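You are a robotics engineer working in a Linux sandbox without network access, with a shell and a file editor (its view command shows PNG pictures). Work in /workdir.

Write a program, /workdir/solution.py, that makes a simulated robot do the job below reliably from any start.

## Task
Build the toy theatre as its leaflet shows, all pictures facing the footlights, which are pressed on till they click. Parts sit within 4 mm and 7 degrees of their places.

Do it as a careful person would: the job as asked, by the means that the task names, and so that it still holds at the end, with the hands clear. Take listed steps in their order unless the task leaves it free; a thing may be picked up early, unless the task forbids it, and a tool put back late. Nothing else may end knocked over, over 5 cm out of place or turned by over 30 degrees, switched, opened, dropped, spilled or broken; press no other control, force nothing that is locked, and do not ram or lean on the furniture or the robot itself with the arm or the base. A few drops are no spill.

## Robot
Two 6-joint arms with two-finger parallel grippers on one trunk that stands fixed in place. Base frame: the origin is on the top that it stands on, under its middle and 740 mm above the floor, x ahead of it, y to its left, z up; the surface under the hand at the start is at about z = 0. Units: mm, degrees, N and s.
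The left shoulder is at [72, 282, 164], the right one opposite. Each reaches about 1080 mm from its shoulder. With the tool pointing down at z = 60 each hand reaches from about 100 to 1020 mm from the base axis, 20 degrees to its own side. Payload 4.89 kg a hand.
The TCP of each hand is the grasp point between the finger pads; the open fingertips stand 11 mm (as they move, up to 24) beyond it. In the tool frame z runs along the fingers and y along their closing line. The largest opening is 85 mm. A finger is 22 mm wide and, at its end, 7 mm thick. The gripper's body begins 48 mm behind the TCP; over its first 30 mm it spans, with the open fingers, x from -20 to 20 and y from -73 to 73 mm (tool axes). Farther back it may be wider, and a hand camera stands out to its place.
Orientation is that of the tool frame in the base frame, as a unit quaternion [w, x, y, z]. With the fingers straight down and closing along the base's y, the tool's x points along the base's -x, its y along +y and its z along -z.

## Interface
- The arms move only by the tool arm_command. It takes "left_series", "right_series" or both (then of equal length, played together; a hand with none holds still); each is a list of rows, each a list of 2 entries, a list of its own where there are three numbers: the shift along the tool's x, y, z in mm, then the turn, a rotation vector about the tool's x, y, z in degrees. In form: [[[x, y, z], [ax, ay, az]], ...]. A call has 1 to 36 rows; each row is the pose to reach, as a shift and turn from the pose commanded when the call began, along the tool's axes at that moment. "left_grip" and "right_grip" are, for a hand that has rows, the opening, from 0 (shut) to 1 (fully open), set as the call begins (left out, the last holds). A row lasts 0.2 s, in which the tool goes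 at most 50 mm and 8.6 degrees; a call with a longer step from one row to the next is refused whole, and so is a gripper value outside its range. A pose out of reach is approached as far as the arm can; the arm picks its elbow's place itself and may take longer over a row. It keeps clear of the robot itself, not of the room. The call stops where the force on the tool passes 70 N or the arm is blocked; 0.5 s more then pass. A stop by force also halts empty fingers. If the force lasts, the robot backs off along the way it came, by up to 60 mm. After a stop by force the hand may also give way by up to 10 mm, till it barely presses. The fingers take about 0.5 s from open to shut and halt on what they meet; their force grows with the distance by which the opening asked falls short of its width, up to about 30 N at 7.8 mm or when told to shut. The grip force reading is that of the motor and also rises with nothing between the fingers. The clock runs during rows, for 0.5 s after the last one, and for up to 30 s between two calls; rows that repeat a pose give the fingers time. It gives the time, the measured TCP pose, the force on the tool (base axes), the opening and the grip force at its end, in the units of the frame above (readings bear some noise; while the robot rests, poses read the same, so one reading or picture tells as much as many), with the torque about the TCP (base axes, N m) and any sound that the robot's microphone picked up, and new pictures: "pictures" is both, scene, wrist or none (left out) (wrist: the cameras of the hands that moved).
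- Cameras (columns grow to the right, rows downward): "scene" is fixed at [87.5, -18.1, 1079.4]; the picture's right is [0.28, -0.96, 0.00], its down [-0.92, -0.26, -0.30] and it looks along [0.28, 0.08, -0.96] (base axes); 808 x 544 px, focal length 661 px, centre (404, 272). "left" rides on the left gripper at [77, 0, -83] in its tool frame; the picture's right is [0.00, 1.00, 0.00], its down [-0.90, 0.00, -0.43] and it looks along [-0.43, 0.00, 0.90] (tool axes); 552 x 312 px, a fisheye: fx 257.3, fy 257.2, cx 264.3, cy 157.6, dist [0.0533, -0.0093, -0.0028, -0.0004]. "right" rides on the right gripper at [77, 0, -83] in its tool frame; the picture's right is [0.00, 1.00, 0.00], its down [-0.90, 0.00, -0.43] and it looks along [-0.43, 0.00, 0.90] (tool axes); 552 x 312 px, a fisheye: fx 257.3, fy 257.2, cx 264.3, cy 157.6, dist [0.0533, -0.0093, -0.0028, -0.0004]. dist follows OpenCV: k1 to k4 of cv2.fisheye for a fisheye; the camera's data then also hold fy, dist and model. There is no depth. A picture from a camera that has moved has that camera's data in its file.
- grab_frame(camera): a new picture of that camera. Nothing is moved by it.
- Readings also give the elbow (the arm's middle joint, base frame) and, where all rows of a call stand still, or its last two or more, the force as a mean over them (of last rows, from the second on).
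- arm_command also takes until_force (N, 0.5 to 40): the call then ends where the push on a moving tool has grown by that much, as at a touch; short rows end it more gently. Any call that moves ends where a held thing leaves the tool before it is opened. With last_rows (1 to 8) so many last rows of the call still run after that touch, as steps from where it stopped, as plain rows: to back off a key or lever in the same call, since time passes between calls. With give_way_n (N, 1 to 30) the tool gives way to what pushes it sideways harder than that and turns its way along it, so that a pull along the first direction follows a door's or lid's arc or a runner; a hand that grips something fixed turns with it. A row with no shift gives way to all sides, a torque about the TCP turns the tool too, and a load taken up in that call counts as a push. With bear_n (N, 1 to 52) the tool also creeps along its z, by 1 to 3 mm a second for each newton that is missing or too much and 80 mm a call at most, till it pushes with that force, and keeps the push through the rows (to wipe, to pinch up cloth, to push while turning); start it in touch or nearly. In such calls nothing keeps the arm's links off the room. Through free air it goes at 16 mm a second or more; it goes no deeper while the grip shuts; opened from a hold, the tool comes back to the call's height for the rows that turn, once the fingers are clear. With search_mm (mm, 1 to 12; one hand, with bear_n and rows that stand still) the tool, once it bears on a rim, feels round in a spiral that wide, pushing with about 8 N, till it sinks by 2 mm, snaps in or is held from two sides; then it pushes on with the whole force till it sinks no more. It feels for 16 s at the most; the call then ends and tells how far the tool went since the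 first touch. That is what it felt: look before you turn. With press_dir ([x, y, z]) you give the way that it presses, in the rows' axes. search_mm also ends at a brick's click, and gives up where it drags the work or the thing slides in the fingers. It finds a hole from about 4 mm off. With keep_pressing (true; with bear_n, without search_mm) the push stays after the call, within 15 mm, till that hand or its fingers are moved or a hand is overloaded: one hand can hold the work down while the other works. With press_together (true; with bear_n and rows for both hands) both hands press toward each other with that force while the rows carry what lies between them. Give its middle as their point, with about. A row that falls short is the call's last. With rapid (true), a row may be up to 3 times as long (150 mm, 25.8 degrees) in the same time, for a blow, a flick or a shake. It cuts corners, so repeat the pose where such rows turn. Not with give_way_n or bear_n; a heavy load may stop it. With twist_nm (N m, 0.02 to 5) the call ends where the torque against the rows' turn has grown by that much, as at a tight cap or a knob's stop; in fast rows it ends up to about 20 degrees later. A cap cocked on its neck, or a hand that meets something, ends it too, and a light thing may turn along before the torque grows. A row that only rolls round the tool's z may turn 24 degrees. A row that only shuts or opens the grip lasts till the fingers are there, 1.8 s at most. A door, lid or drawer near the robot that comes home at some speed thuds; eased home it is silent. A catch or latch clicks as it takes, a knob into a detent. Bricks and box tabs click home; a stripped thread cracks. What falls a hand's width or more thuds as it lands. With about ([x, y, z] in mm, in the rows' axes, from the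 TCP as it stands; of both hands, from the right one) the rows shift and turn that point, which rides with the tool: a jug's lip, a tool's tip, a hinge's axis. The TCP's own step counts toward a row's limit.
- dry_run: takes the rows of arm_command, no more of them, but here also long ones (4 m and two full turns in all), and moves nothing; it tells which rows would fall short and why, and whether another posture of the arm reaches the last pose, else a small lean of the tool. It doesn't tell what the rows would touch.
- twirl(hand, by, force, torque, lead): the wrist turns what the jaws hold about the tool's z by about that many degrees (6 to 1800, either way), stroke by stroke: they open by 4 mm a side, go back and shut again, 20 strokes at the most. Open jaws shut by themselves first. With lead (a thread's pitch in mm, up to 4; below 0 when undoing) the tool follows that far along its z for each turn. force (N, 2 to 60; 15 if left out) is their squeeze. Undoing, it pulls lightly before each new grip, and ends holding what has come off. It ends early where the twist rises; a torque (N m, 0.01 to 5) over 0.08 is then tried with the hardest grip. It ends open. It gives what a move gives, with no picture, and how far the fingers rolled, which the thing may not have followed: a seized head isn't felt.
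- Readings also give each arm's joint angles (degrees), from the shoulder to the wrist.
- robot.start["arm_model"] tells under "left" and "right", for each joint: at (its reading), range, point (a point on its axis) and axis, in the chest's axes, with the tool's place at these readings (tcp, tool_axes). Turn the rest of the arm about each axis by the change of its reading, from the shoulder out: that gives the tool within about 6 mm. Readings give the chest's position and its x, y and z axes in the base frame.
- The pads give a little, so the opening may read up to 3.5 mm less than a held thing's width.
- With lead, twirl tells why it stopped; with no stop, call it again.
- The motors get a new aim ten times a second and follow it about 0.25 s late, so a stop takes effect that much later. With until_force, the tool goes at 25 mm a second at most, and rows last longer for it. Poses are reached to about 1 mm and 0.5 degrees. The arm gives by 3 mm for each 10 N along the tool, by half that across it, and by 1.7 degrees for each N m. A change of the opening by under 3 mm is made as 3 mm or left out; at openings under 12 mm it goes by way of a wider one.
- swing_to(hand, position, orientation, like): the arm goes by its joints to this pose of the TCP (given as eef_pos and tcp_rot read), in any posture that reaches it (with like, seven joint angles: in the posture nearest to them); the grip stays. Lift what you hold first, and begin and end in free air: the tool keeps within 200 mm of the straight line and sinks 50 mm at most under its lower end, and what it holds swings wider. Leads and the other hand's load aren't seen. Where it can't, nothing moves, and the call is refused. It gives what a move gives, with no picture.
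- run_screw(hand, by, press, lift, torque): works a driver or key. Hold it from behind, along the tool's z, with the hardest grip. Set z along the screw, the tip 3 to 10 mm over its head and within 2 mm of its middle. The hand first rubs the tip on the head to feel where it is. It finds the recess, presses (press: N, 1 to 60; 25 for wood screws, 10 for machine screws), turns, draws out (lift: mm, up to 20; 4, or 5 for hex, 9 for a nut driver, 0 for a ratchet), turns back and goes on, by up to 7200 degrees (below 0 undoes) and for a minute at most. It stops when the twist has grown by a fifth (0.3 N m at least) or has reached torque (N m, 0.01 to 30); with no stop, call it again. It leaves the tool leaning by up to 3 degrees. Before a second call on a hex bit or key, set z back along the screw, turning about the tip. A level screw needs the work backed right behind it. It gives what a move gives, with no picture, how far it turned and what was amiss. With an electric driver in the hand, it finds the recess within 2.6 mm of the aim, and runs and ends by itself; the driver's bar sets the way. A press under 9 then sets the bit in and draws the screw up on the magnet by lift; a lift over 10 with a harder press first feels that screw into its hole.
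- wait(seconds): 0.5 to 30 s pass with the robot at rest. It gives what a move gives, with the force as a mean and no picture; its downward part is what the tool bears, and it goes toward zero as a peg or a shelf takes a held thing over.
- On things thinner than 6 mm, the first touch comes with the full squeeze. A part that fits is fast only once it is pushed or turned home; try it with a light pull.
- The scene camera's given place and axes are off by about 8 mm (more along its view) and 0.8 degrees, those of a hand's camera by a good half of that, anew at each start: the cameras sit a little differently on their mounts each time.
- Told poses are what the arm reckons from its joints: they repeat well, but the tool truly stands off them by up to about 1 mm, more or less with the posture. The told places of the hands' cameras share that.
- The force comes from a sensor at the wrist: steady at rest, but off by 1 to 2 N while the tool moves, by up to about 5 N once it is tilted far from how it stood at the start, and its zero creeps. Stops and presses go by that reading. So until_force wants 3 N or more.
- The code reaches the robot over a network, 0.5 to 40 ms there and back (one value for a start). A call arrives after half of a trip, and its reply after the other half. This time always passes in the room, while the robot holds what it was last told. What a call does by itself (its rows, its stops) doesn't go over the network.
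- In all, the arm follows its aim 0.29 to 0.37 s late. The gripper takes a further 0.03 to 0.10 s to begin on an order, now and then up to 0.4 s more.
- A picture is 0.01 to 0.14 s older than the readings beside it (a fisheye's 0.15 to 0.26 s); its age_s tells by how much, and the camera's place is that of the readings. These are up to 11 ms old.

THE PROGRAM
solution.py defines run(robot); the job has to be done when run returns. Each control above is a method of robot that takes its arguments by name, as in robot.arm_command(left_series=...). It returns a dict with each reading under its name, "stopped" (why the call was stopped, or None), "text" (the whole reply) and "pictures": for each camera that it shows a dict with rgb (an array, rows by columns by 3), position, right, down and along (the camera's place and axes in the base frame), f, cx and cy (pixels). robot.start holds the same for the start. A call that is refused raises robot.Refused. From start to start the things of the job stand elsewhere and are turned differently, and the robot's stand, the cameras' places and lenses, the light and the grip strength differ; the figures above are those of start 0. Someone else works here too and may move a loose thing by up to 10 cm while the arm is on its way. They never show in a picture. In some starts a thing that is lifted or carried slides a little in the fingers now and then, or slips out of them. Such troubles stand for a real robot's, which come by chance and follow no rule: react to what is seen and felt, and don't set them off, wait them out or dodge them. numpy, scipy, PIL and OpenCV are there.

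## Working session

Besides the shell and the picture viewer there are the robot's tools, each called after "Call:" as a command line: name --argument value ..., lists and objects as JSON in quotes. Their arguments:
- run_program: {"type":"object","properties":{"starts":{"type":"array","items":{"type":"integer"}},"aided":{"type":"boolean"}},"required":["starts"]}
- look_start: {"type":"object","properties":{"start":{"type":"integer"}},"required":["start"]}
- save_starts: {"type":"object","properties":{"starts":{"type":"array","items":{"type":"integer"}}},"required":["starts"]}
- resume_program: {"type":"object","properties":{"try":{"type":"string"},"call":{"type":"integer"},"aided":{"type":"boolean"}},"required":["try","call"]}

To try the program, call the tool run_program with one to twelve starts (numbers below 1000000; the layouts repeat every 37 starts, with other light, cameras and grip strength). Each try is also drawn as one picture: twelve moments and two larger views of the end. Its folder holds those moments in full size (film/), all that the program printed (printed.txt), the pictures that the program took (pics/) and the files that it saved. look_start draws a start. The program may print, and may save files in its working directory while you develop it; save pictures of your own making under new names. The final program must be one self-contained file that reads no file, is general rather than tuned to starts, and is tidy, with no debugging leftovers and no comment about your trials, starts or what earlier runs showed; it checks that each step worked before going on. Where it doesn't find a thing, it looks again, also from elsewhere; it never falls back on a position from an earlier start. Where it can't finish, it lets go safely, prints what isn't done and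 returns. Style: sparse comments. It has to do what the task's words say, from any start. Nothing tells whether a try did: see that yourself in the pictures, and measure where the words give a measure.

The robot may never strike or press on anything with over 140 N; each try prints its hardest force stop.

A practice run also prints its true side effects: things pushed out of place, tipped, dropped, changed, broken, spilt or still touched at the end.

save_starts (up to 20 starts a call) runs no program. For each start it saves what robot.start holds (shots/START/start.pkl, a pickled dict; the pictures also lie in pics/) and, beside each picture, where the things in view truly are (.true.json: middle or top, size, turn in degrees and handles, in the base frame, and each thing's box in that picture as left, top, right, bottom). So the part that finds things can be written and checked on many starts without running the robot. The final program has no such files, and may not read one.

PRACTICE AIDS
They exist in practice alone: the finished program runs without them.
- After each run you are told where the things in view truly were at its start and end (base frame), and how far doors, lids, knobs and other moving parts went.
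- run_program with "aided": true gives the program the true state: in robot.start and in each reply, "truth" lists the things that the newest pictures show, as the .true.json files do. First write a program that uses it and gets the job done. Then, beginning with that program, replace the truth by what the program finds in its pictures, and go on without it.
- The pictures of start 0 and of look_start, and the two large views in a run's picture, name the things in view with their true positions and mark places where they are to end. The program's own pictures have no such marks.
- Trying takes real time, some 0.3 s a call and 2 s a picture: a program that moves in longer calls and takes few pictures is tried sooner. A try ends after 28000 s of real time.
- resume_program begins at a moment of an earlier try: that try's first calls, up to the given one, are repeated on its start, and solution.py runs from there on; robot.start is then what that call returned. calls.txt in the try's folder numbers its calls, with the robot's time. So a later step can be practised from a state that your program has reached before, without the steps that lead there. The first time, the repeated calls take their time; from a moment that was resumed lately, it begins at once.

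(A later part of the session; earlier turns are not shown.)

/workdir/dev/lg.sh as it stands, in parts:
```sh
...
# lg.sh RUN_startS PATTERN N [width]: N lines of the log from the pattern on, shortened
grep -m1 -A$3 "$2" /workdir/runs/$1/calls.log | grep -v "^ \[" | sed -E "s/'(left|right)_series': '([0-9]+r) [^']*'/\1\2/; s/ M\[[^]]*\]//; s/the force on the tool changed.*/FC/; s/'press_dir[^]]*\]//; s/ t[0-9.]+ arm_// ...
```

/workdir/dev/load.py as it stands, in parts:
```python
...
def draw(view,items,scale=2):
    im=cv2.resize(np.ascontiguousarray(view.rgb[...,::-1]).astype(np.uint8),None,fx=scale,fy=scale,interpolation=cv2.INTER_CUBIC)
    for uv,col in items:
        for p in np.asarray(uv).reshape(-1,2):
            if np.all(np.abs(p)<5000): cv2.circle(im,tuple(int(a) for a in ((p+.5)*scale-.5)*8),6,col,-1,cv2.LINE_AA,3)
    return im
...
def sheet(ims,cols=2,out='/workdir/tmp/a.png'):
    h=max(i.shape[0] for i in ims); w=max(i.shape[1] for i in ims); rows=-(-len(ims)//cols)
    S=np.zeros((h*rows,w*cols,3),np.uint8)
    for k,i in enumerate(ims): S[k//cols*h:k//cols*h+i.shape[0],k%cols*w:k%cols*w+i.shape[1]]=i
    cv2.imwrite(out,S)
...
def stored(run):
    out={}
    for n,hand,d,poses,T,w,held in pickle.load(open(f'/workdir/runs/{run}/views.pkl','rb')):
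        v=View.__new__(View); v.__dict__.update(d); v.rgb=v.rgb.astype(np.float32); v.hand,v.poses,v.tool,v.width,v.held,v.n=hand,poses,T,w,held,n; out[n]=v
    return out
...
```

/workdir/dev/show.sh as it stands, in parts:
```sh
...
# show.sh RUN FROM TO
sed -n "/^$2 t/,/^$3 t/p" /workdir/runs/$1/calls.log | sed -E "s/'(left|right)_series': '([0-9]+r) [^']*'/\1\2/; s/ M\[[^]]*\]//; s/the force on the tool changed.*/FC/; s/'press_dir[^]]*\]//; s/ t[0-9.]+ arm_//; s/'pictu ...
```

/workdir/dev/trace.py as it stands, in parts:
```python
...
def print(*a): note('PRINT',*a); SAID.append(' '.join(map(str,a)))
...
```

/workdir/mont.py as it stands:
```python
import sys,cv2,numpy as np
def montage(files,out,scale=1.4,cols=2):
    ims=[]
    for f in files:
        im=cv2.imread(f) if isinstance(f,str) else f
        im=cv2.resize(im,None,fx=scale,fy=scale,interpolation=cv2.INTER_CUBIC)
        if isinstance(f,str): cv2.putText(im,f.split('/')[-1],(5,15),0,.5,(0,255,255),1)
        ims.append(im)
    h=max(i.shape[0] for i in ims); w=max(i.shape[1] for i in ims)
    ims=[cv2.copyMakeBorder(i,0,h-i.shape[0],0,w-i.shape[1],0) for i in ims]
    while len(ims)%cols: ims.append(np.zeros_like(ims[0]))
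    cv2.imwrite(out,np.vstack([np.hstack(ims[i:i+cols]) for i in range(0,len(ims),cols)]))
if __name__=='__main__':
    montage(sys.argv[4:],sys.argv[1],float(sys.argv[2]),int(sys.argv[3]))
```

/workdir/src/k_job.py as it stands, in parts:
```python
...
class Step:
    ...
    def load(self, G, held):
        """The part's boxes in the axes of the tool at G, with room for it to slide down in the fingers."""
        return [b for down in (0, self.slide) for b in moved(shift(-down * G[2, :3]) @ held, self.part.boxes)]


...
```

Call:
run_program --starts '[38,39,40,43,45,50,52,53,58,59,68,70]'

```text
start 38: the program ran to its end; ended at 932 s after 498 calls; force stops 0; side effects: none; picture: runs/028_start38/film.png
truly, at the start (base frame, mm): theatre stage middle [314.0, 40.0, 14.0], turned -87.0 degrees; waves panel middle [291.0, 279.0, 27.0], turned -90.0 degrees; sailing boat figure middle [390.0, -295.0, 44.0], turned -87.0 degrees; whale figure middle [385.0, -195.0, 37.0], turned -87.0 degrees; lighthouse figure middle [457.0, -231.0, 58.0], turned -87.0 degrees; houses panel middle [361.0, 279.0, 41.0], turned -90.0 degrees; fir tree figure middle [460.0, -301.0, 59.0], turned -87.0 degrees; clock tower figure middle [453.0, -161.0, 60.0], turned -87.0 degrees; hills panel middle [431.0, 279.0, 54.0], turned -90.0 degrees; sky panel middle [503.0, 279.0, 68.0], turned -90.0 degrees; pillar middle [395.0, -389.0, 77.0], turned -87.0 degrees; finial middle [196.0, 348.0, 16.0], turned -18.0 degrees; pillar middle [465.0, -386.0, 77.0], turned -87.0 degrees; finial middle [262.0, 462.0, 25.0], turned -48.0 degrees; theatre header middle [252.0, -135.0, 30.0], turned 13.0 degrees; footlight middle [441.0, 510.0, 8.0], turned 154.0 degrees
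truly, at the end (base frame, mm): theatre stage middle [325.0, 42.0, 14.0], turned -88.0 degrees; waves panel middle [273.0, 40.0, 25.0], turned -88.0 degrees; sailing boat figure middle [294.0, 81.0, 42.0], turned -88.0 degrees; whale figure middle [296.0, 14.0, 35.0], turned -88.0 degrees; lighthouse figure middle [322.0, -23.0, 56.0], turned -88.0 degrees; houses panel middle [341.0, 43.0, 39.0], turned -88.0 degrees; fir tree figure middle [359.0, 103.0, 57.0], turned -88.0 degrees; clock tower figure middle [361.0, 48.0, 58.0], turned -88.0 degrees; hills panel middle [383.0, 44.0, 52.0], turned -88.0 degrees; sky panel middle [406.0, 45.0, 66.0], turned -88.0 degrees; pillar middle [244.0, 137.0, 75.0], turned -88.0 degrees; finial middle [244.0, 137.0, 148.0], turned 104.0 degrees; pillar middle [251.0, -59.0, 75.0], turned -88.0 degrees; finial middle [251.0, -58.0, 148.0], turned 73.0 degrees; theatre header middle [248.0, 39.0, 146.0], turned -88.0 degrees; footlight middle [244.0, 79.0, 29.0], turned 80.0 degrees
The theatre is built.

start 39: the program ran to its end; ended at 783 s after 420 calls; force stops 0; side effects: none; picture: runs/028_start39/film.png
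truly, at the start (base frame, mm): theatre stage middle [355.0, -6.0, 14.0], turned -92.0 degrees; waves panel middle [291.0, 229.0, 27.0], turned -90.0 degrees; sailing boat figure middle [394.0, -341.0, 44.0], turned -86.0 degrees; whale figure middle [387.0, -242.0, 37.0], turned -86.0 degrees; lighthouse figure middle [460.0, -276.0, 58.0], turned -86.0 degrees; houses panel middle [361.0, 229.0, 41.0], turned -90.0 degrees; fir tree figure middle [465.0, -346.0, 59.0], turned -86.0 degrees; clock tower figure middle [455.0, -207.0, 60.0], turned -86.0 degrees; hills panel middle [431.0, 229.0, 54.0], turned -90.0 degrees; sky panel middle [503.0, 229.0, 68.0], turned -90.0 degrees; pillar middle [401.0, -436.0, 77.0], turned -86.0 degrees; finial middle [508.0, 62.0, 16.0], turned 34.0 degrees; pillar middle [470.0, -431.0, 77.0], turned -86.0 degrees; finial middle [240.0, 244.0, 8.0], turned -89.0 degrees; theatre header middle [194.0, -229.0, 28.0], turned -156.0 degrees; footlight middle [577.0, 376.0, 9.0], turned 121.0 degrees
truly, at the end (base frame, mm): theatre stage middle [355.0, -6.0, 14.0], turned -92.0 degrees; waves panel middle [302.0, -4.0, 25.0], turned -92.0 degrees; sailing boat figure middle [326.0, 35.0, 42.0], turned -92.0 degrees; whale figure middle [323.0, -31.0, 35.0], turned -92.0 degrees; lighthouse figure middle [344.0, -69.0, 56.0], turned -92.0 degrees; houses panel middle [369.0, -6.0, 39.0], turned -92.0 degrees; fir tree figure middle [390.0, 53.0, 57.0], turned -92.0 degrees; clock tower figure middle [388.0, -2.0, 58.0], turned -92.0 degrees; hills panel middle [415.0, -8.0, 52.0], turned -92.0 degrees; sky panel middle [434.0, -9.0, 66.0], turned -92.0 degrees; pillar middle [280.0, 96.0, 75.0], turned -92.0 degrees; finial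 middle [280.0, 96.0, 148.0], turned -133.0 degrees; pillar middle [273.0, -100.0, 75.0], turned -92.0 degrees; finial middle [272.0, -100.0, 148.0], turned 172.0 degrees; theatre header middle [277.0, -3.0, 146.0], turned -92.0 degrees; footlight middle [276.0, 37.0, 29.0], turned 28.0 degrees
The theatre is built.

start 40: the program ran to its end; ended at 632 s after 346 calls; force stops 0; side effects: none; picture: runs/028_start40/film.png
truly, at the start (base frame, mm): theatre stage middle [358.0, 44.0, 14.0], turned -94.0 degrees; waves panel middle [291.0, 279.0, 27.0], turned -90.0 degrees; sailing boat figure middle [403.0, -293.0, 44.0], turned -88.0 degrees; whale figure middle [400.0, -194.0, 37.0], turned -88.0 degrees; lighthouse figure middle [471.0, -231.0, 58.0], turned -88.0 degrees; houses panel middle [361.0, 279.0, 41.0], turned -90.0 degrees; fir tree figure middle [473.0, -301.0, 59.0], turned -88.0 degrees; clock tower figure middle [469.0, -161.0, 60.0], turned -88.0 degrees; hills panel middle [431.0, 279.0, 54.0], turned -90.0 degrees; sky panel middle [503.0, 279.0, 68.0], turned -90.0 degrees; pillar middle [406.0, -388.0, 77.0], turned -88.0 degrees; finial middle [203.0, 356.0, 16.0], turned -9.0 degrees; pillar middle [476.0, -386.0, 77.0], turned -88.0 degrees; finial middle [222.0, 475.0, 16.0], turned 34.0 degrees; theatre header middle [277.0, -220.0, 30.0], turned -33.0 degrees; footlight middle [154.0, 324.0, 9.0], turned 163.0 degrees
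truly, at the end (base frame, mm): theatre stage middle [357.0, 43.0, 14.0], turned -94.0 degrees; waves panel middle [306.0, 47.0, 25.0], turned -94.0 degrees; sailing boat figure middle [332.0, 85.0, 42.0], turned -94.0 degrees; whale figure middle [325.0, 19.0, 35.0], turned -94.0 degrees; lighthouse figure middle [347.0, -20.0, 56.0], turned -94.0 degrees; houses panel middle [371.0, 42.0, 39.0], turned -94.0 degrees; fir tree figure middle [395.0, 100.0, 57.0], turned -94.0 degrees; clock tower figure middle [393.0, 45.0, 58.0], turned -94.0 degrees; hills panel middle [417.0, 38.0, 52.0], turned -94.0 degrees; sky panel middle [434.0, 38.0, 66.0], turned -94.0 degrees; pillar middle [286.0, 146.0, 75.0], turned -94.0 degrees; finial middle [203.0, 356.0, 16.0], turned -9.0 degrees; pillar middle [350.0, -269.0, 26.0], turned -131.0 degrees; finial middle [222.0, 475.0, 16.0], turned 34.0 degrees; theatre header middle [275.0, -220.0, 30.0], turned -32.0 degrees; footlight middle [280.0, 88.0, 29.0], turned -66.0 degrees
r 2: it is no longer in its rack | pillar 2: it is no longer in its rack | Stopped: it is no longer in its rack. Not done: pillar 2, header, finial 1, finial 2.

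start 43: the program ran to its end; ended at 821 s after 448 calls; force stops 0; side effects: none; picture: runs/028_start43/film.png
truly, at the start (base frame, mm): theatre stage middle [314.0, 41.0, 14.0], turned -96.0 degrees; waves panel middle [291.0, 279.0, 27.0], turned -90.0 degrees; sailing boat figure middle [407.0, -294.0, 44.0], turned -93.0 degrees; whale figure middle [412.0, -195.0, 37.0], turned -93.0 degrees; lighthouse figure middle [480.0, -238.0, 58.0], turned -93.0 degrees; houses panel middle [361.0, 279.0, 41.0], turned -90.0 degrees; fir tree figure middle [476.0, -308.0, 59.0], turned -93.0 degrees; clock tower figure middle [483.0, -168.0, 60.0], turned -93.0 degrees; hills panel middle [431.0, 279.0, 54.0], turned -90.0 degrees; sky panel middle [503.0, 279.0, 68.0], turned -90.0 degrees; pillar middle [402.0, -389.0, 77.0], turned -93.0 degrees; finial middle [482.0, 518.0, 16.0], turned 92.0 degrees; pillar middle [472.0, -393.0, 77.0], turned -93.0 degrees; finial middle [194.0, 386.0, 16.0], turned -122.0 degrees; theatre header middle [206.0, -192.0, 28.0], turned 18.0 degrees; footlight middle [279.0, 468.0, 18.0], turned -164.0 degrees
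truly, at the end (base frame, mm): theatre stage middle [314.0, 43.0, 14.0], turned -96.0 degrees; waves panel middle [262.0, 49.0, 25.0], turned -96.0 degrees; sailing boat figure middle [289.0, 86.0, 42.0], turned -96.0 degrees; whale figure middle [281.0, 20.0, 35.0], turned -96.0 degrees; lighthouse figure middle [300.0, -20.0, 56.0], turned -96.0 degrees; houses panel middle [326.0, 41.0, 39.0], turned -96.0 degrees; fir tree figure middle [359.0, 98.0, 57.0], turned -96.0 degrees; clock tower figure middle [350.0, 44.0, 58.0], turned -96.0 degrees; hills panel middle [373.0, 36.0, 52.0], turned -96.0 degrees; sky panel middle [390.0, 34.0, 66.0], turned -96.0 degrees; pillar middle [247.0, 149.0, 75.0], turned -96.0 degrees; finial middle [225.0, -46.0, 148.0], turned -79.0 degrees; pillar middle [225.0, -46.0, 75.0], turned -96.0 degrees; finial middle [248.0, 149.0, 148.0], turned -159.0 degrees; theatre header middle [236.0, 51.0, 146.0], turned -96.0 degrees; footlight middle [230.0, 12.0, 29.0], turned 56.0 degrees
The theatre is built.

start 45: the program ran to its end; ended at 302 s after 164 calls; force stops 0; side effects: none; picture: runs/028_start45/film.png
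truly, at the start (base frame, mm): theatre stage middle [349.0, 39.0, 14.0], turned -89.0 degrees; waves panel middle [291.0, 279.0, 27.0], turned -90.0 degrees; sailing boat figure middle [412.0, -285.0, 44.0], turned -93.0 degrees; whale figure middle [417.0, -186.0, 37.0], turned -93.0 degrees; lighthouse figure middle [485.0, -229.0, 58.0], turned -93.0 degrees; houses panel middle [361.0, 279.0, 41.0], turned -90.0 degrees; fir tree figure middle [481.0, -299.0, 59.0], turned -93.0 degrees; clock tower figure middle [488.0, -159.0, 60.0], turned -93.0 degrees; hills panel middle [431.0, 279.0, 54.0], turned -90.0 degrees; sky panel middle [503.0, 279.0, 68.0], turned -90.0 degrees; pillar middle [407.0, -380.0, 77.0], turned -93.0 degrees; finial middle [212.0, 255.0, 16.0], turned -42.0 degrees; pillar middle [477.0, -384.0, 77.0], turned -93.0 degrees; finial middle [521.0, 110.0, 16.0], turned -132.0 degrees; theatre header middle [300.0, -240.0, 30.0], turned 136.0 degrees; footlight middle [319.0, 524.0, 8.0], turned 97.0 degrees
truly, at the end (base frame, mm): theatre stage middle [351.0, 39.0, 14.0], turned -89.0 degrees; waves panel middle [298.0, 39.0, 25.0], turned -89.0 degrees; sailing boat figure middle [412.0, -285.0, 44.0], turned -93.0 degrees; whale figure middle [321.0, 13.0, 35.0], turned -89.0 degrees; lighthouse figure middle [485.0, -229.0, 58.0], turned -93.0 degrees; houses panel middle [361.0, 279.0, 41.0], turned -90.0 degrees; fir tree figure middle [481.0, -299.0, 59.0], turned -93.0 degrees; clock tower figure middle [489.0, -159.0, 60.0], turned -93.0 degrees; hills panel middle [431.0, 279.0, 54.0], turned -90.0 degrees; sky panel middle [504.0, 279.0, 68.0], turned -90.0 degrees; pillar middle [407.0, -380.0, 77.0], turned -93.0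 degrees; finial middle [212.0, 255.0, 16.0], turned -42.0 degrees; pillar middle [477.0, -384.0, 77.0], turned -93.0 degrees; finial middle [521.0, 110.0, 16.0], turned -132.0 degrees; theatre header middle [300.0, -239.0, 30.0], turned 136.0 degrees; footlight middle [270.0, 78.0, 29.0], turned 147.0 degrees
k | Stopped: it is no longer in its rack. Not done: boat, houses, lighthouse, hills, clock tower, fir tree, sky, pillar 1, pillar 2, header, finial 1, finial 2.

start 50: the program ran to its end; ended at 854 s after 456 calls; force stops 0; side effects: none; picture: runs/028_start50/film.png
truly, at the start (base frame, mm): theatre stage middle [348.0, 38.0, 14.0], turned -89.0 degrees; waves panel middle [291.0, 279.0, 27.0], turned -90.0 degrees; sailing boat figure middle [404.0, -288.0, 44.0], turned -89.0 degrees; whale figure middle [401.0, -188.0, 37.0], turned -89.0 degrees; lighthouse figure middle [472.0, -226.0, 58.0], turned -89.0 degrees; houses panel middle [361.0, 279.0, 41.0], turned -90.0 degrees; fir tree figure middle [474.0, -296.0, 59.0], turned -89.0 degrees; clock tower figure middle [470.0, -156.0, 60.0], turned -89.0 degrees; hills panel middle [431.0, 279.0, 54.0], turned -90.0 degrees; sky panel middle [503.0, 279.0, 68.0], turned -90.0 degrees; pillar middle [406.0, -383.0, 77.0], turned -89.0 degrees; finial middle [58.0, 147.0, 16.0], turned -120.0 degrees; pillar middle [476.0, -381.0, 77.0], turned -89.0 degrees; finial middle [427.0, 488.0, 25.0], turned 29.0 degrees; theatre header middle [246.0, -234.0, 30.0], turned -140.0 degrees; footlight middle [135.0, 313.0, 9.0], turned 155.0 degrees
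truly, at the end (base frame, mm): theatre stage middle [355.0, 41.0, 14.0], turned -89.0 degrees; waves panel middle [303.0, 40.0, 25.0], turned -89.0 degrees; sailing boat figure middle [326.0, 81.0, 42.0], turned -89.0 degrees; whale figure middle [327.0, 15.0, 35.0], turned -89.0 degrees; lighthouse figure middle [348.0, -23.0, 56.0], turned -89.0 degrees; houses panel middle [369.0, 42.0, 39.0], turned -89.0 degrees; fir tree figure middle [390.0, 102.0, 57.0], turned -89.0 degrees; clock tower figure middle [391.0, 48.0, 58.0], turned -89.0 degrees; hills panel middle [415.0, 42.0, 52.0], turned -89.0 degrees; sky panel middle [435.0, 43.0, 66.0], turned -89.0 degrees; pillar middle [275.0, 138.0, 75.0], turned -89.0 degrees; finial middle [275.0, 138.0, 148.0], turned 153.0 degrees; pillar middle [279.0, -58.0, 75.0], turned -89.0 degrees; finial middle [279.0, -58.0, 148.0], turned -61.0 degrees; theatre header middle [277.0, 39.0, 146.0], turned -89.0 degrees; footlight middle [274.0, 80.0, 29.0], turned -111.0 degrees
The theatre is built.

start 52: the program ran to its end; ended at 803 s after 416 calls; force stops 0; side effects: none; picture: runs/028_start52/film.png
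truly, at the start (base frame, mm): theatre stage middle [336.0, 134.0, 14.0], turned -90.0 degrees; waves panel middle [291.0, 379.0, 27.0], turned -90.0 degrees; sailing boat figure middle [381.0, -182.0, 44.0], turned -92.0 degrees; whale figure middle [386.0, -82.0, 37.0], turned -92.0 degrees; lighthouse figure middle [454.0, -125.0, 58.0], turned -92.0 degrees; houses panel middle [361.0, 379.0, 41.0], turned -90.0 degrees; fir tree figure middle [451.0, -195.0, 59.0], turned -92.0 degrees; clock tower figure middle [457.0, -55.0, 60.0], turned -92.0 degrees; hills panel middle [431.0, 379.0, 54.0], turned -90.0 degrees; sky panel middle [503.0, 379.0, 68.0], turned -90.0 degrees; pillar middle [377.0, -277.0, 77.0], turned -92.0 degrees; finial middle [463.0, 620.0, 16.0], turned -51.0 degrees; pillar middle [447.0, -280.0, 77.0], turned -92.0 degrees; finial middle [501.0, 243.0, 16.0], turned -52.0 degrees; theatre header middle [344.0, -192.0, 30.0], turned -90.0 degrees; footlight middle [224.0, 369.0, 8.0], turned 168.0 degrees
truly, at the end (base frame, mm): theatre stage middle [336.0, 133.0, 14.0], turned -90.0 degrees; waves panel middle [285.0, 134.0, 25.0], turned -90.0 degrees; sailing boat figure middle [307.0, 173.0, 42.0], turned -90.0 degrees; whale figure middle [306.0, 107.0, 35.0], turned -90.0 degrees; lighthouse figure middle [328.0, 69.0, 56.0], turned -90.0 degrees; houses panel middle [352.0, 133.0, 39.0], turned -90.0 degrees; fir tree figure middle [373.0, 192.0, 57.0], turned -90.0 degrees; clock tower figure middle [375.0, 137.0, 58.0], turned -90.0 degrees; hills panel middle [397.0, 133.0, 52.0], turned -90.0 degrees; sky panel middle [417.0, 132.0, 66.0], turned -90.0 degrees; pillar middle [259.0, 231.0, 75.0], turned -90.0 degrees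; finial middle [258.0, 36.0, 148.0], turned 147.0 degrees; pillar middle [258.0, 35.0, 75.0], turned -90.0 degrees; finial middle [259.0, 231.0, 148.0], turned -142.0 degrees; theatre header middle [258.0, 133.0, 146.0], turned -90.0 degrees; footlight middle [257.0, 173.0, 29.0], turned 164.0 degrees
The theatre is built.

start 53: the program ran to its end; ended at 781 s after 427 calls; force stops 0; side effects: none; picture: runs/028_start53/film.png
truly, at the start (base frame, mm): theatre stage middle [336.0, 34.0, 14.0], turned -90.0 degrees; waves panel middle [291.0, 279.0, 27.0], turned -90.0 degrees; sailing boat figure middle [405.0, -281.0, 44.0], turned -91.0 degrees; whale figure middle [406.0, -181.0, 37.0], turned -91.0 degrees; lighthouse figure middle [476.0, -221.0, 58.0], turned -91.0 degrees; houses panel middle [361.0, 279.0, 41.0], turned -90.0 degrees; fir tree figure middle [475.0, -291.0, 59.0], turned -91.0 degrees; clock tower figure middle [476.0, -151.0, 60.0], turned -91.0 degrees; hills panel middle [431.0, 279.0, 54.0], turned -90.0 degrees; sky panel middle [503.0, 279.0, 68.0], turned -90.0 degrees; pillar middle [404.0, -376.0, 77.0], turned -91.0 degrees; finial middle [184.0, 166.0, 16.0], turned -12.0 degrees; pillar middle [474.0, -376.0, 77.0], turned -91.0 degrees; finial middle [261.0, 246.0, 25.0], turned 103.0 degrees; theatre header middle [305.0, -357.0, 30.0], turned -115.0 degrees; footlight middle [135.0, 295.0, 9.0], turned 2.0 degrees
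truly, at the end (base frame, mm): theatre stage middle [336.0, 34.0, 14.0], turned -90.0 degrees; waves panel middle [285.0, 34.0, 25.0], turned -90.0 degrees; sailing boat figure middle [306.0, 74.0, 42.0], turned -90.0 degrees; whale figure middle [306.0, 8.0, 35.0], turned -90.0 degrees; lighthouse figure middle [328.0, -30.0, 56.0], turned -91.0 degrees; houses panel middle [350.0, 34.0, 39.0], turned -90.0 degrees; fir tree figure middle [372.0, 94.0, 57.0], turned -90.0 degrees; clock tower figure middle [372.0, 39.0, 58.0], turned -90.0 degrees; hills panel middle [396.0, 34.0, 52.0], turned -90.0 degrees; sky panel middle [413.0, 33.0, 66.0], turned -90.0 degrees; pillar middle [258.0, 132.0, 75.0], turned -90.0 degrees; finial middle [258.0, 132.0, 148.0], turned -103.0 degrees; pillar middle [258.0, -64.0, 75.0], turned -90.0 degrees; finial middle [257.0, -63.0, 148.0], turned 13.0 degrees; theatre header middle [258.0, 34.0, 146.0], turned -90.0 degrees; footlight middle [256.0, 74.0, 29.0], turned 110.0 degrees
waves: it has slipped out of the left hand | The theatre is built.

start 58: the program ran to its end; ended at 1017 s after 522 calls; force stops 0; side effects: none; picture: runs/028_start58/film.png
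truly, at the start (base frame, mm): theatre stage middle [336.0, 134.0, 14.0], turned -90.0 degrees; waves panel middle [291.0, 379.0, 27.0], turned -90.0 degrees; sailing boat figure middle [406.0, -189.0, 44.0], turned -89.0 degrees; whale figure middle [404.0, -89.0, 37.0], turned -89.0 degrees; lighthouse figure middle [475.0, -127.0, 58.0], turned -89.0 degrees; houses panel middle [361.0, 379.0, 41.0], turned -90.0 degrees; fir tree figure middle [476.0, -197.0, 59.0], turned -89.0 degrees; clock tower figure middle [473.0, -57.0, 60.0], turned -89.0 degrees; hills panel middle [431.0, 379.0, 54.0], turned -90.0 degrees; sky panel middle [503.0, 379.0, 68.0], turned -90.0 degrees; pillar middle [408.0, -284.0, 77.0], turned -89.0 degrees; finial middle [150.0, 304.0, 16.0], turned 161.0 degrees; pillar middle [478.0, -282.0, 77.0], turned -89.0 degrees; finial middle [406.0, 594.0, 25.0], turned 104.0 degrees; theatre header middle [348.0, -205.0, 30.0], turned 101.0 degrees; footlight middle [193.0, 159.0, 9.0], turned -168.0 degrees
truly, at the end (base frame, mm): theatre stage middle [345.0, 136.0, 14.0], turned -90.0 degrees; waves panel middle [293.0, 136.0, 25.0], turned -90.0 degrees; sailing boat figure middle [315.0, 176.0, 42.0], turned -90.0 degrees; whale figure middle [316.0, 110.0, 35.0], turned -90.0 degrees; lighthouse figure middle [337.0, 72.0, 56.0], turned -90.0 degrees; houses panel middle [360.0, 136.0, 39.0], turned -90.0 degrees; fir tree figure middle [383.0, 196.0, 57.0], turned -90.0 degrees; clock tower figure middle [381.0, 141.0, 58.0], turned -89.0 degrees; hills panel middle [405.0, 136.0, 52.0], turned -90.0 degrees; sky panel middle [425.0, 136.0, 66.0], turned -90.0 degrees; pillar middle [266.0, 234.0, 75.0], turned -90.0 degrees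; finial middle [267.0, 234.0, 148.0], turned -172.0 degrees; pillar middle [267.0, 38.0, 75.0], turned -90.0 degrees; finial middle [268.0, 37.0, 148.0], turned 144.0 degrees; theatre header middle [267.0, 135.0, 146.0], turned -90.0 degrees; footlight middle [265.0, 96.0, 29.0], turned 102.0 degrees
finial 2: it does not show in its place | The theatre is built.

start 59: the program ran to its end; ended at 809 s after 418 calls; force stops 0; side effects: none; picture: runs/028_start59/film.png
truly, at the start (base frame, mm): theatre stage middle [336.0, 34.0, 14.0], turned -90.0 degrees; waves panel middle [291.0, 279.0, 27.0], turned -90.0 degrees; sailing boat figure middle [396.0, -289.0, 44.0], turned -82.0 degrees; whale figure middle [381.0, -190.0, 37.0], turned -82.0 degrees; lighthouse figure middle [456.0, -219.0, 58.0], turned -82.0 degrees; houses panel middle [361.0, 279.0, 41.0], turned -90.0 degrees; fir tree figure middle [466.0, -288.0, 59.0], turned -82.0 degrees; clock tower figure middle [446.0, -150.0, 60.0], turned -82.0 degrees; hills panel middle [431.0, 279.0, 54.0], turned -90.0 degrees; sky panel middle [503.0, 279.0, 68.0], turned -90.0 degrees; pillar middle [409.0, -383.0, 77.0], turned -82.0 degrees; finial middle [529.0, 483.0, 25.0], turned 13.0 degrees; pillar middle [479.0, -372.0, 77.0], turned -82.0 degrees; finial middle [218.0, 389.0, 16.0], turned 146.0 degrees; theatre header middle [328.0, -283.0, 30.0], turned -96.0 degrees; footlight middle [301.0, 482.0, 18.0], turned -142.0 degrees
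truly, at the end (base frame, mm): theatre stage middle [344.0, 35.0, 14.0], turned -90.0 degrees; waves panel middle [292.0, 36.0, 25.0], turned -91.0 degrees; sailing boat figure middle [314.0, 76.0, 42.0], turned -90.0 degrees; whale figure middle [314.0, 9.0, 35.0], turned -90.0 degrees; lighthouse figure middle [335.0, -28.0, 56.0], turned -91.0 degrees; houses panel middle [358.0, 35.0, 39.0], turned -90.0 degrees; fir tree figure middle [381.0, 95.0, 57.0], turned -90.0 degrees; clock tower figure middle [380.0, 40.0, 58.0], turned -91.0 degrees; hills panel middle [404.0, 35.0, 52.0], turned -90.0 degrees; sky panel middle [424.0, 34.0, 66.0], turned -90.0 degrees; pillar middle [267.0, 134.0, 75.0], turned -90.0 degrees; finial middle [265.0, -62.0, 148.0], turned -78.0 degrees; pillar middle [265.0, -62.0, 75.0], turned -91.0 degrees; finial middle [267.0, 134.0, 148.0], turned -94.0 degrees; theatre header middle [266.0, 36.0, 146.0], turned -91.0 degrees; footlight middle [264.0, 76.0, 29.0], turned 128.0 degrees
The theatre is built.

start 68: the program ran to its end; ended at 791 s after 458 calls; force stops 0; side effects: none; picture: runs/028_start68/film.png
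truly, at the start (base frame, mm): theatre stage middle [351.0, 37.0, 14.0], turned -98.0 degrees; waves panel middle [291.0, 279.0, 27.0], turned -90.0 degrees; sailing boat figure middle [394.0, -300.0, 44.0], turned -91.0 degrees; whale figure middle [396.0, -200.0, 37.0], turned -91.0 degrees; lighthouse figure middle [465.0, -242.0, 58.0], turned -91.0 degrees; houses panel middle [361.0, 279.0, 41.0], turned -90.0 degrees; fir tree figure middle [463.0, -312.0, 59.0], turned -91.0 degrees; clock tower figure middle [467.0, -172.0, 60.0], turned -91.0 degrees; hills panel middle [431.0, 279.0, 54.0], turned -90.0 degrees; sky panel middle [503.0, 279.0, 68.0], turned -90.0 degrees; pillar middle [391.0, -395.0, 77.0], turned -91.0 degrees; finial middle [475.0, 488.0, 25.0], turned -129.0 degrees; pillar middle [461.0, -397.0, 77.0], turned -91.0 degrees; finial middle [329.0, 478.0, 25.0], turned 36.0 degrees; theatre header middle [564.0, -298.0, 26.0], turned 50.0 degrees; footlight middle [142.0, 200.0, 9.0], turned 143.0 degrees
truly, at the end (base frame, mm): theatre stage middle [354.0, 38.0, 14.0], turned -98.0 degrees; waves panel middle [303.0, 45.0, 25.0], turned -98.0 degrees; sailing boat figure middle [330.0, 81.0, 42.0], turned -98.0 degrees; whale figure middle [321.0, 15.0, 35.0], turned -98.0 degrees; lighthouse figure middle [339.0, -25.0, 56.0], turned -98.0 degrees; houses panel middle [368.0, 35.0, 39.0], turned -98.0 degrees; fir tree figure middle [400.0, 91.0, 57.0], turned -98.0 degrees; clock tower figure middle [391.0, 37.0, 58.0], turned -98.0 degrees; hills panel middle [412.0, 29.0, 52.0], turned -98.0 degrees; sky panel middle [434.0, 26.0, 66.0], turned -98.0 degrees; pillar middle [291.0, 145.0, 75.0], turned -98.0 degrees; finial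 middle [291.0, 145.0, 148.0], turned -2.0 degrees; pillar middle [264.0, -49.0, 75.0], turned -98.0 degrees; finial middle [264.0, -49.0, 148.0], turned -62.0 degrees; theatre header middle [277.0, 48.0, 146.0], turned -98.0 degrees; footlight middle [270.0, 9.0, 29.0], turned -45.0 degrees
The theatre is built.

start 70: the program ran to its end; ended at 851 s after 455 calls; force stops 0; side effects: none; picture: runs/028_start70/film.png
truly, at the start (base frame, mm): theatre stage middle [336.0, 34.0, 14.0], turned -90.0 degrees; waves panel middle [291.0, 279.0, 27.0], turned -90.0 degrees; sailing boat figure middle [418.0, -278.0, 44.0], turned -90.0 degrees; whale figure middle [419.0, -179.0, 37.0], turned -90.0 degrees; lighthouse figure middle [488.0, -219.0, 58.0], turned -90.0 degrees; houses panel middle [361.0, 279.0, 41.0], turned -90.0 degrees; fir tree figure middle [488.0, -289.0, 59.0], turned -90.0 degrees; clock tower figure middle [489.0, -149.0, 60.0], turned -90.0 degrees; hills panel middle [431.0, 279.0, 54.0], turned -90.0 degrees; sky panel middle [503.0, 279.0, 68.0], turned -90.0 degrees; pillar middle [418.0, -373.0, 77.0], turned -90.0 degrees; finial middle [240.0, 322.0, 8.0], turned -89.0 degrees; pillar middle [488.0, -374.0, 77.0], turned -90.0 degrees; finial middle [573.0, 466.0, 16.0], turned -72.0 degrees; theatre header middle [256.0, -262.0, 30.0], turned 80.0 degrees; footlight middle [245.0, 223.0, 8.0], turned -73.0 degrees
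truly, at the end (base frame, mm): theatre stage middle [336.0, 33.0, 14.0], turned -90.0 degrees; waves panel middle [285.0, 32.0, 25.0], turned -90.0 degrees; sailing boat figure middle [307.0, 72.0, 42.0], turned -90.0 degrees; whale figure middle [306.0, 6.0, 35.0], turned -90.0 degrees; lighthouse figure middle [331.0, -31.0, 56.0], turned -90.0 degrees; houses panel middle [350.0, 33.0, 39.0], turned -90.0 degrees; fir tree figure middle [374.0, 94.0, 57.0], turned -90.0 degrees; clock tower figure middle [372.0, 39.0, 58.0], turned -89.0 degrees; hills panel middle [396.0, 33.0, 52.0], turned -90.0 degrees; sky panel middle [417.0, 33.0, 66.0], turned -90.0 degrees; pillar middle [258.0, 131.0, 75.0], turned -90.0 degrees; finial middle [258.0, -66.0, 148.0], turned -105.0 degrees; pillar middle [259.0, -66.0, 75.0], turned -89.0 degrees; finial middle [258.0, 130.0, 148.0], turned -161.0 degrees; theatre header middle [258.0, 32.0, 146.0], turned -90.0 degrees; footlight middle [256.0, 73.0, 29.0], turned -173.0 degrees
The theatre is built.
```

```bash
cd /workdir; for s in 40 45; do echo == $s; grep -B4 -m1 "has slipped" runs/028_start$s/calls.log | sed -E "s/ M\[[^]]*\]//" | cut -c1-260; done; grep -B12 -A8 "does not show" runs/028_start58/calls.log | grep -v "^ \[" | sed -E "s/'(left|right)_series': '([0-9]+r) [^']*'/\1\2/; s/ M\[[^]]*\]//; s/ F\[[^]]*\]//" | cut -c1-140; python - <<'E'
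exec(open('/workdir/dev/load.py').read())
sheet([cv2.imread(sorted(glob.glob(f'runs/028_start{s}/film/*'))[-1]) for s in (40,45)],2)
E
```

```text
== 40
281 t625.3 arm_ {'right_series': '4r [0.0, 0.0, 0.0, 0.0, 0.0, 0.0]', 'right_grip': 0.0} -> [475.2, -386.0, 113.4] w18.0 F[0.4, 0.6, 0.6] 
282 t627.2 arm_ {'right_series': '6r [0.1, -0.1, -53.0, 0.0, 0.0, 0.0]'} -> [475.1, -385.9, 166.4] w18.0 F[-0.4, -0.4, -0.5] 
# > insert right pillar 2
283 t629.2 arm_ {'right_series': '15r [-340.8, 151.7, -119.6, -0.1, 0.2, 5.6]', 'pictures': 'wrist'} -> [450.2, -245.1, 285.0] w0.0 F[-0.5, 0.1, 0.8] heard: thud ; stopped in row 7 (right hand): the held thing left the tool; the commanded pose is now the measu
# PRINT pillar 2: it has slipped out of the right hand
== 45
120 t290.9 arm_ {'right_series': '4r [0.0, 0.0, 0.0, 0.0, 0.0, 0.0]', 'right_grip': 0.0} -> [412.3, -285.6, 57.8] w2.8 F[-0.7, 0.5, 0.0] 
121 t292.8 arm_ {'right_series': '6r [-0.0, -0.1, -53.0, 0.0, 0.0, 0.0]'} -> [411.8, -285.6, 110.9] w4.3 F[0.1, 0.5, -0.2] 
# > insert right boat
122 t293.7 arm_ {'right_series': '13r [-361.3, 70.6, -38.9, -0.1, -0.0, -4.1]', 'pictures': 'wrist'} -> [412.1, -285.7, 141.5] w0.0 F[0.5, 0.8, 0.0] stopped in row 1 (right hand): the held thing left the tool; the commanded pose is now the measured one
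# PRINT boat: it has slipped out of the right hand
#    err [0.2, -0.8, 0.2, -0.2, 0.2, -0.2]
374 t881.6 arm_ {left4r, 'left_grip': 0.3058823529411765} -> [268.5, 37.4, 174.5] w26.1 heard: thud
375 t883.4 arm_ {left5r, 'pictures': 'wrist'} -> [268.1, 37.9, 209.1] w26.1 
# refit . stage => 1.00
# refine 1v T(268.1,37.9,133.0|y0.3 t0) => [T(267.4,38.2,133.0|y0.3 t0) 0.06]
376 t887.1 arm_ {left14r, 'pictures': 'wrist'} -> [242.9, 38.3, 252.3] w26.1 
# refine 1v T(268.1,37.9,133.0|y0.3 t0) => [T(269.0,38.0,133.1|y0.3 t0) 0.27]
377 t889.5 arm_ {left8r, 'pictures': 'wrist'} -> [250.4, 20.2, 251.7] w26.1 
# refine 1v T(268.1,37.9,133.0|y0.3 t0) => [T(268.8,38.5,133.1|y0.3 t0) 0.37]
378 t893.2 arm_ {left14r, 'pictures': 'wrist'} -> [249.8, 55.6, 252.1] w26.1 
# refine 1v T(268.1,37.9,133.0|y0.3 t0) => [T(268.1,37.9,133.0|y0.3 t0) 0.15]
# confirm left finial 2 => False
# PRINT finial 2: it does not show in its place
# > back_off
379 t897.7 arm_ {left17r, 'pictures': 'wrist'} -> [387.9, 593.3, 203.8] w26.1 
# leads fo:(614,544)0.49,(702,574)0.25,(600,454)0.20,(646,578)0.18,(424,-400)0.18,(622,422)0.16 fi:(412,-260)0.13,(562,-370)0.13,(268,38)-1.
380 t900.1 arm_ {left3r, 'pictures': 'wrist'} -> [366.7, 586.0, 203.9] w26.1 
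# leads fo:(614,544)0.49,(702,574)0.25,(600,454)0.20,(646,578)0.18,(424,-400)0.18,(622,422)0.16 fi:(412,-260)0.13,(562,-370)0.13,(268,38)-1.
381 t903.6 arm_ {left8r, 'pictures': 'wrist'} -> [603.3, 586.2, 204.4] w26.1 
# leads fo:(614,544)0.49,(702,574)0.25,(600,454)0.20,(646,578)0.18,(424,-400)0.18,(622,422)0.16 fi:(412,-260)0.13,(562,-370)0.13,(268,38)-1.
382 t907.4 arm_ {left10r, 'pictures': 'wrist'} -> [366.6, 361.5, 203.8] w26.1 
```

View /workdir/tmp/a.png

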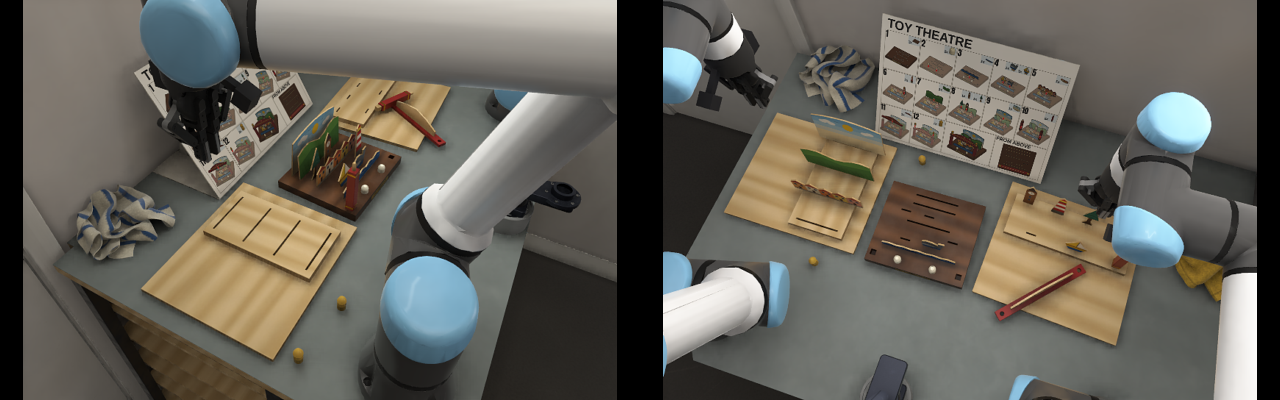

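```bash
cd /workdir
cat src/f_see.py; sed -n 89,136p src/c_fit.py; grep -n "pillar 2\|SNAP" runs/028_start40/calls.log | tail -8 | head -4; grep -n "t\?62[79]\.[0-9]" runs/028_start40/calls.txt | cut -c1-100;  grep -n "61[69]\.[0-9]" runs/027_start37/calls.txt | cut -c1-100; grep -n "29[23]\.[0-9]" runs/028_start45/calls.txt | cut -c1-100; grep SNAP runs/028_start45/calls.log | tail -1; python - <<'E'
exec(open('/workdir/dev/load.py').read())
V=stored('028_start40'); ks=sorted(V); print(ks[-6:])
sheet([draw(V[ks[-1]],[],1.5),draw(V[ks[-3]],[],1.5)],2)
E
```

```text
# ---------------------------------------------------------------- measuring

BOARD_ROWS = edges(rectangle(0, 0, 140, 160, BOARD), 4.0, sign=1)


def any_way(*x):
    return twist(x)


def refine(views, T, rows, blockers=(), sigma=(3, 3, 2), reaches=(7, 4, 2.5, 2), move=flat):
    """Fit a thing's pose; `rows` are its edges, or a function of view and pose that gives them."""
    def shown(view):
        own = rows(view, T) if callable(rows) else rows
        return own[seen(view, apply(T, own[:, :3]), blockers)] if len(own) else own

    visible = [(view, view.T, shown(view)) for view in views]
    if sum(len(own) for _, _, own in visible) < 12:
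        return T, 0.0
    x, share = fit_edges(lambda x: [(view, C, T @ move(*x), own) for view, C, own in visible], sigma, reaches)
    return T @ move(*x), share


def bears_out(view, T, rows):
    """The share of the edges that the view confirms, of those along y or of the others, whichever is less."""
    along = np.abs(rows[:, 4]) > 0.9
    return min((refine([view], T, rows[k], sigma=(0.3, 0.3, 0.1), reaches=(2,))[1] for k in (along, ~along) if k.sum() > 15), default=0)


def settle(views, T, rows, blockers=(), **options):
    """Like refine, from a rough pose."""
    best = (T, 0.0)
    for guess in [(0, 0, 0), (0, 0, 4), (0, 0, -4), (8, 0, 0), (-8, 0, 0), (0, 8, 0), (0, -8, 0), (0, 0, 8), (0, 0, -8)]:
        found = refine(views, T @ flat(*guess), rows, blockers, (8, 8, 4), (10, 7, 4, 2.5))[0]
        best = max(best, refine(views, found, rows, blockers, **options), key=lambda fit: fit[1])
        if best[1] > 0.85:
            break
    return best


def calibrate(views, stage, blockers):
    """Fit a hand camera's mount together with the stage's pose."""
    mount = views[0].mount
    visible = [STAGE_ROWS[seen(view, apply(stage, STAGE_ROWS[:, :3]), blockers)] for view in views]
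    x, share = fit_edges(lambda x: [(view, view.told @ twist(x[:6]), stage @ flat(*x[6:]), rows) for view, rows in zip(views, visible)],
                         [5, 5, 5, 0.7, 0.7, 0.7, 5, 5, 2], (14, 10, 7, 4, 2.5, 2, 2), np.r_[mount, 0, 0, 0])
    return x[:6], stage @ flat(*x[6:]), share
def trace(view, camera, T, rows, reach):
    """The picture's edge nearest to each model edge: its pixel, its normal and its strength."""
    P = apply(T, rows[:, :3])
    uv = view.project(P, camera)
    along = unit(view.project(P + 0.5 * rows[:, 3:6] @ T[:3, :3].T, camera) - uv)
    normal = np.column_stack([-along[:, 1], along[:, 0]])
    s = np.arange(-reach - 1.5, reach + 1.51, 0.5)
    grid = uv[:, None] + s[None, :, None] * normal[:, None]
    profile = sum(view.sample(grid + k * along[:, None]) for k in (-1.0, 0.0, 1.0)) / 3
    change = profile[:, 3:] - profile[:, :-3]
    s = (s[3:] + s[:-3]) / 2
    level = profile.mean((1, 2))[:, None] + 25
    signed = -change.mean(2) * rows[:, 6:7] * math.sqrt(3)
    power = np.where(rows[:, 6:7] == 0, np.linalg.norm(change, axis=2), signed) / level
    mid = power[:, 1:-1]
    peak = (mid >= power[:, :-2]) & (mid >= power[:, 2:]) & (mid > 0)
    score = np.where(peak, np.minimum(mid, 0.6) * np.exp(-0.5 * (s[1:-1] / (0.7 * reach)) ** 2), -1)
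    k, i = score.argmax(1) + 1, np.arange(len(uv))
    a, b, c = power[i, k - 1], power[i, k], power[i, k + 1]
    offset = s[k] + 0.5 * np.clip(0.5 * (a - c) / np.minimum(a - 2 * b + c, -1e-9), -1, 1)
    return uv + offset[:, None] * normal, normal, np.where(score.max(1) > 0, b, 0.0)


def fit_edges(scene, sigma, reaches=(8, 4, 2.5, 2), x=None):
    """Fit the parameters of scene(x) -> [(view, camera pose, thing's pose, edge rows)].

    Returns them with the share of edge points that the pictures confirm."""
    sigma = np.asarray(sigma, float)
    x = np.zeros(len(sigma)) if x is None else np.array(x, float)
    share = 0.0
    for reach in reaches:
        found = [trace(*item, reach) if len(item[3]) else None for item in scene(x)]
        if all(f is None for f in found):
            break
        strength = np.concatenate([f[2] for f in found if f is not None])
        weight = np.clip((strength - 0.04) / 0.15, 0, 1)

        def misses(x):
            return np.concatenate([((view.project(apply(T, rows[:, :3]), camera) - f[0]) * f[1]).sum(1)
                                   for (view, camera, T, rows), f in zip(scene(x), found) if f is not None])

        for _ in range(3):
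            r = misses(x)
            J = np.column_stack([(misses(x + d) - r) / 0.01 for d in 0.01 * np.eye(len(x))])
            w = weight / (1 + (r / (0.2 * reach)) ** 2) ** 1.5 / 0.6 ** 2
            x = x - np.linalg.solve(J.T @ (J * w[:, None]) + np.diag(sigma ** -2), J.T @ (w * r) + x / sigma ** 2)
        share = float(np.mean((np.abs(misses(x)) < 1.0) & (strength > 0.07)))
    return x, share
507:# > insert right pillar 2
509:# PRINT pillar 2: it has slipped out of the right hand
511:# PRINT pillar 2: it is no longer in its rack
513:# PRINT pillar 2: it is no longer in its rack
342:342 627.2 s arm_command
343:343 627.4 s dry_run
344:344 629.2 s arm_command
345:345 629.4 s dry_run
345:345 616.7 s arm_command
346:346 616.8 s dry_run
347:347 619.8 s arm_command
348:348 619.9 s dry_run
158:158 292.8 s arm_command
159:159 293.0 s dry_run
160:160 293.7 s arm_command
# SNAP boat at call 113
[257, 263, 265, 274, 275, 277]
```

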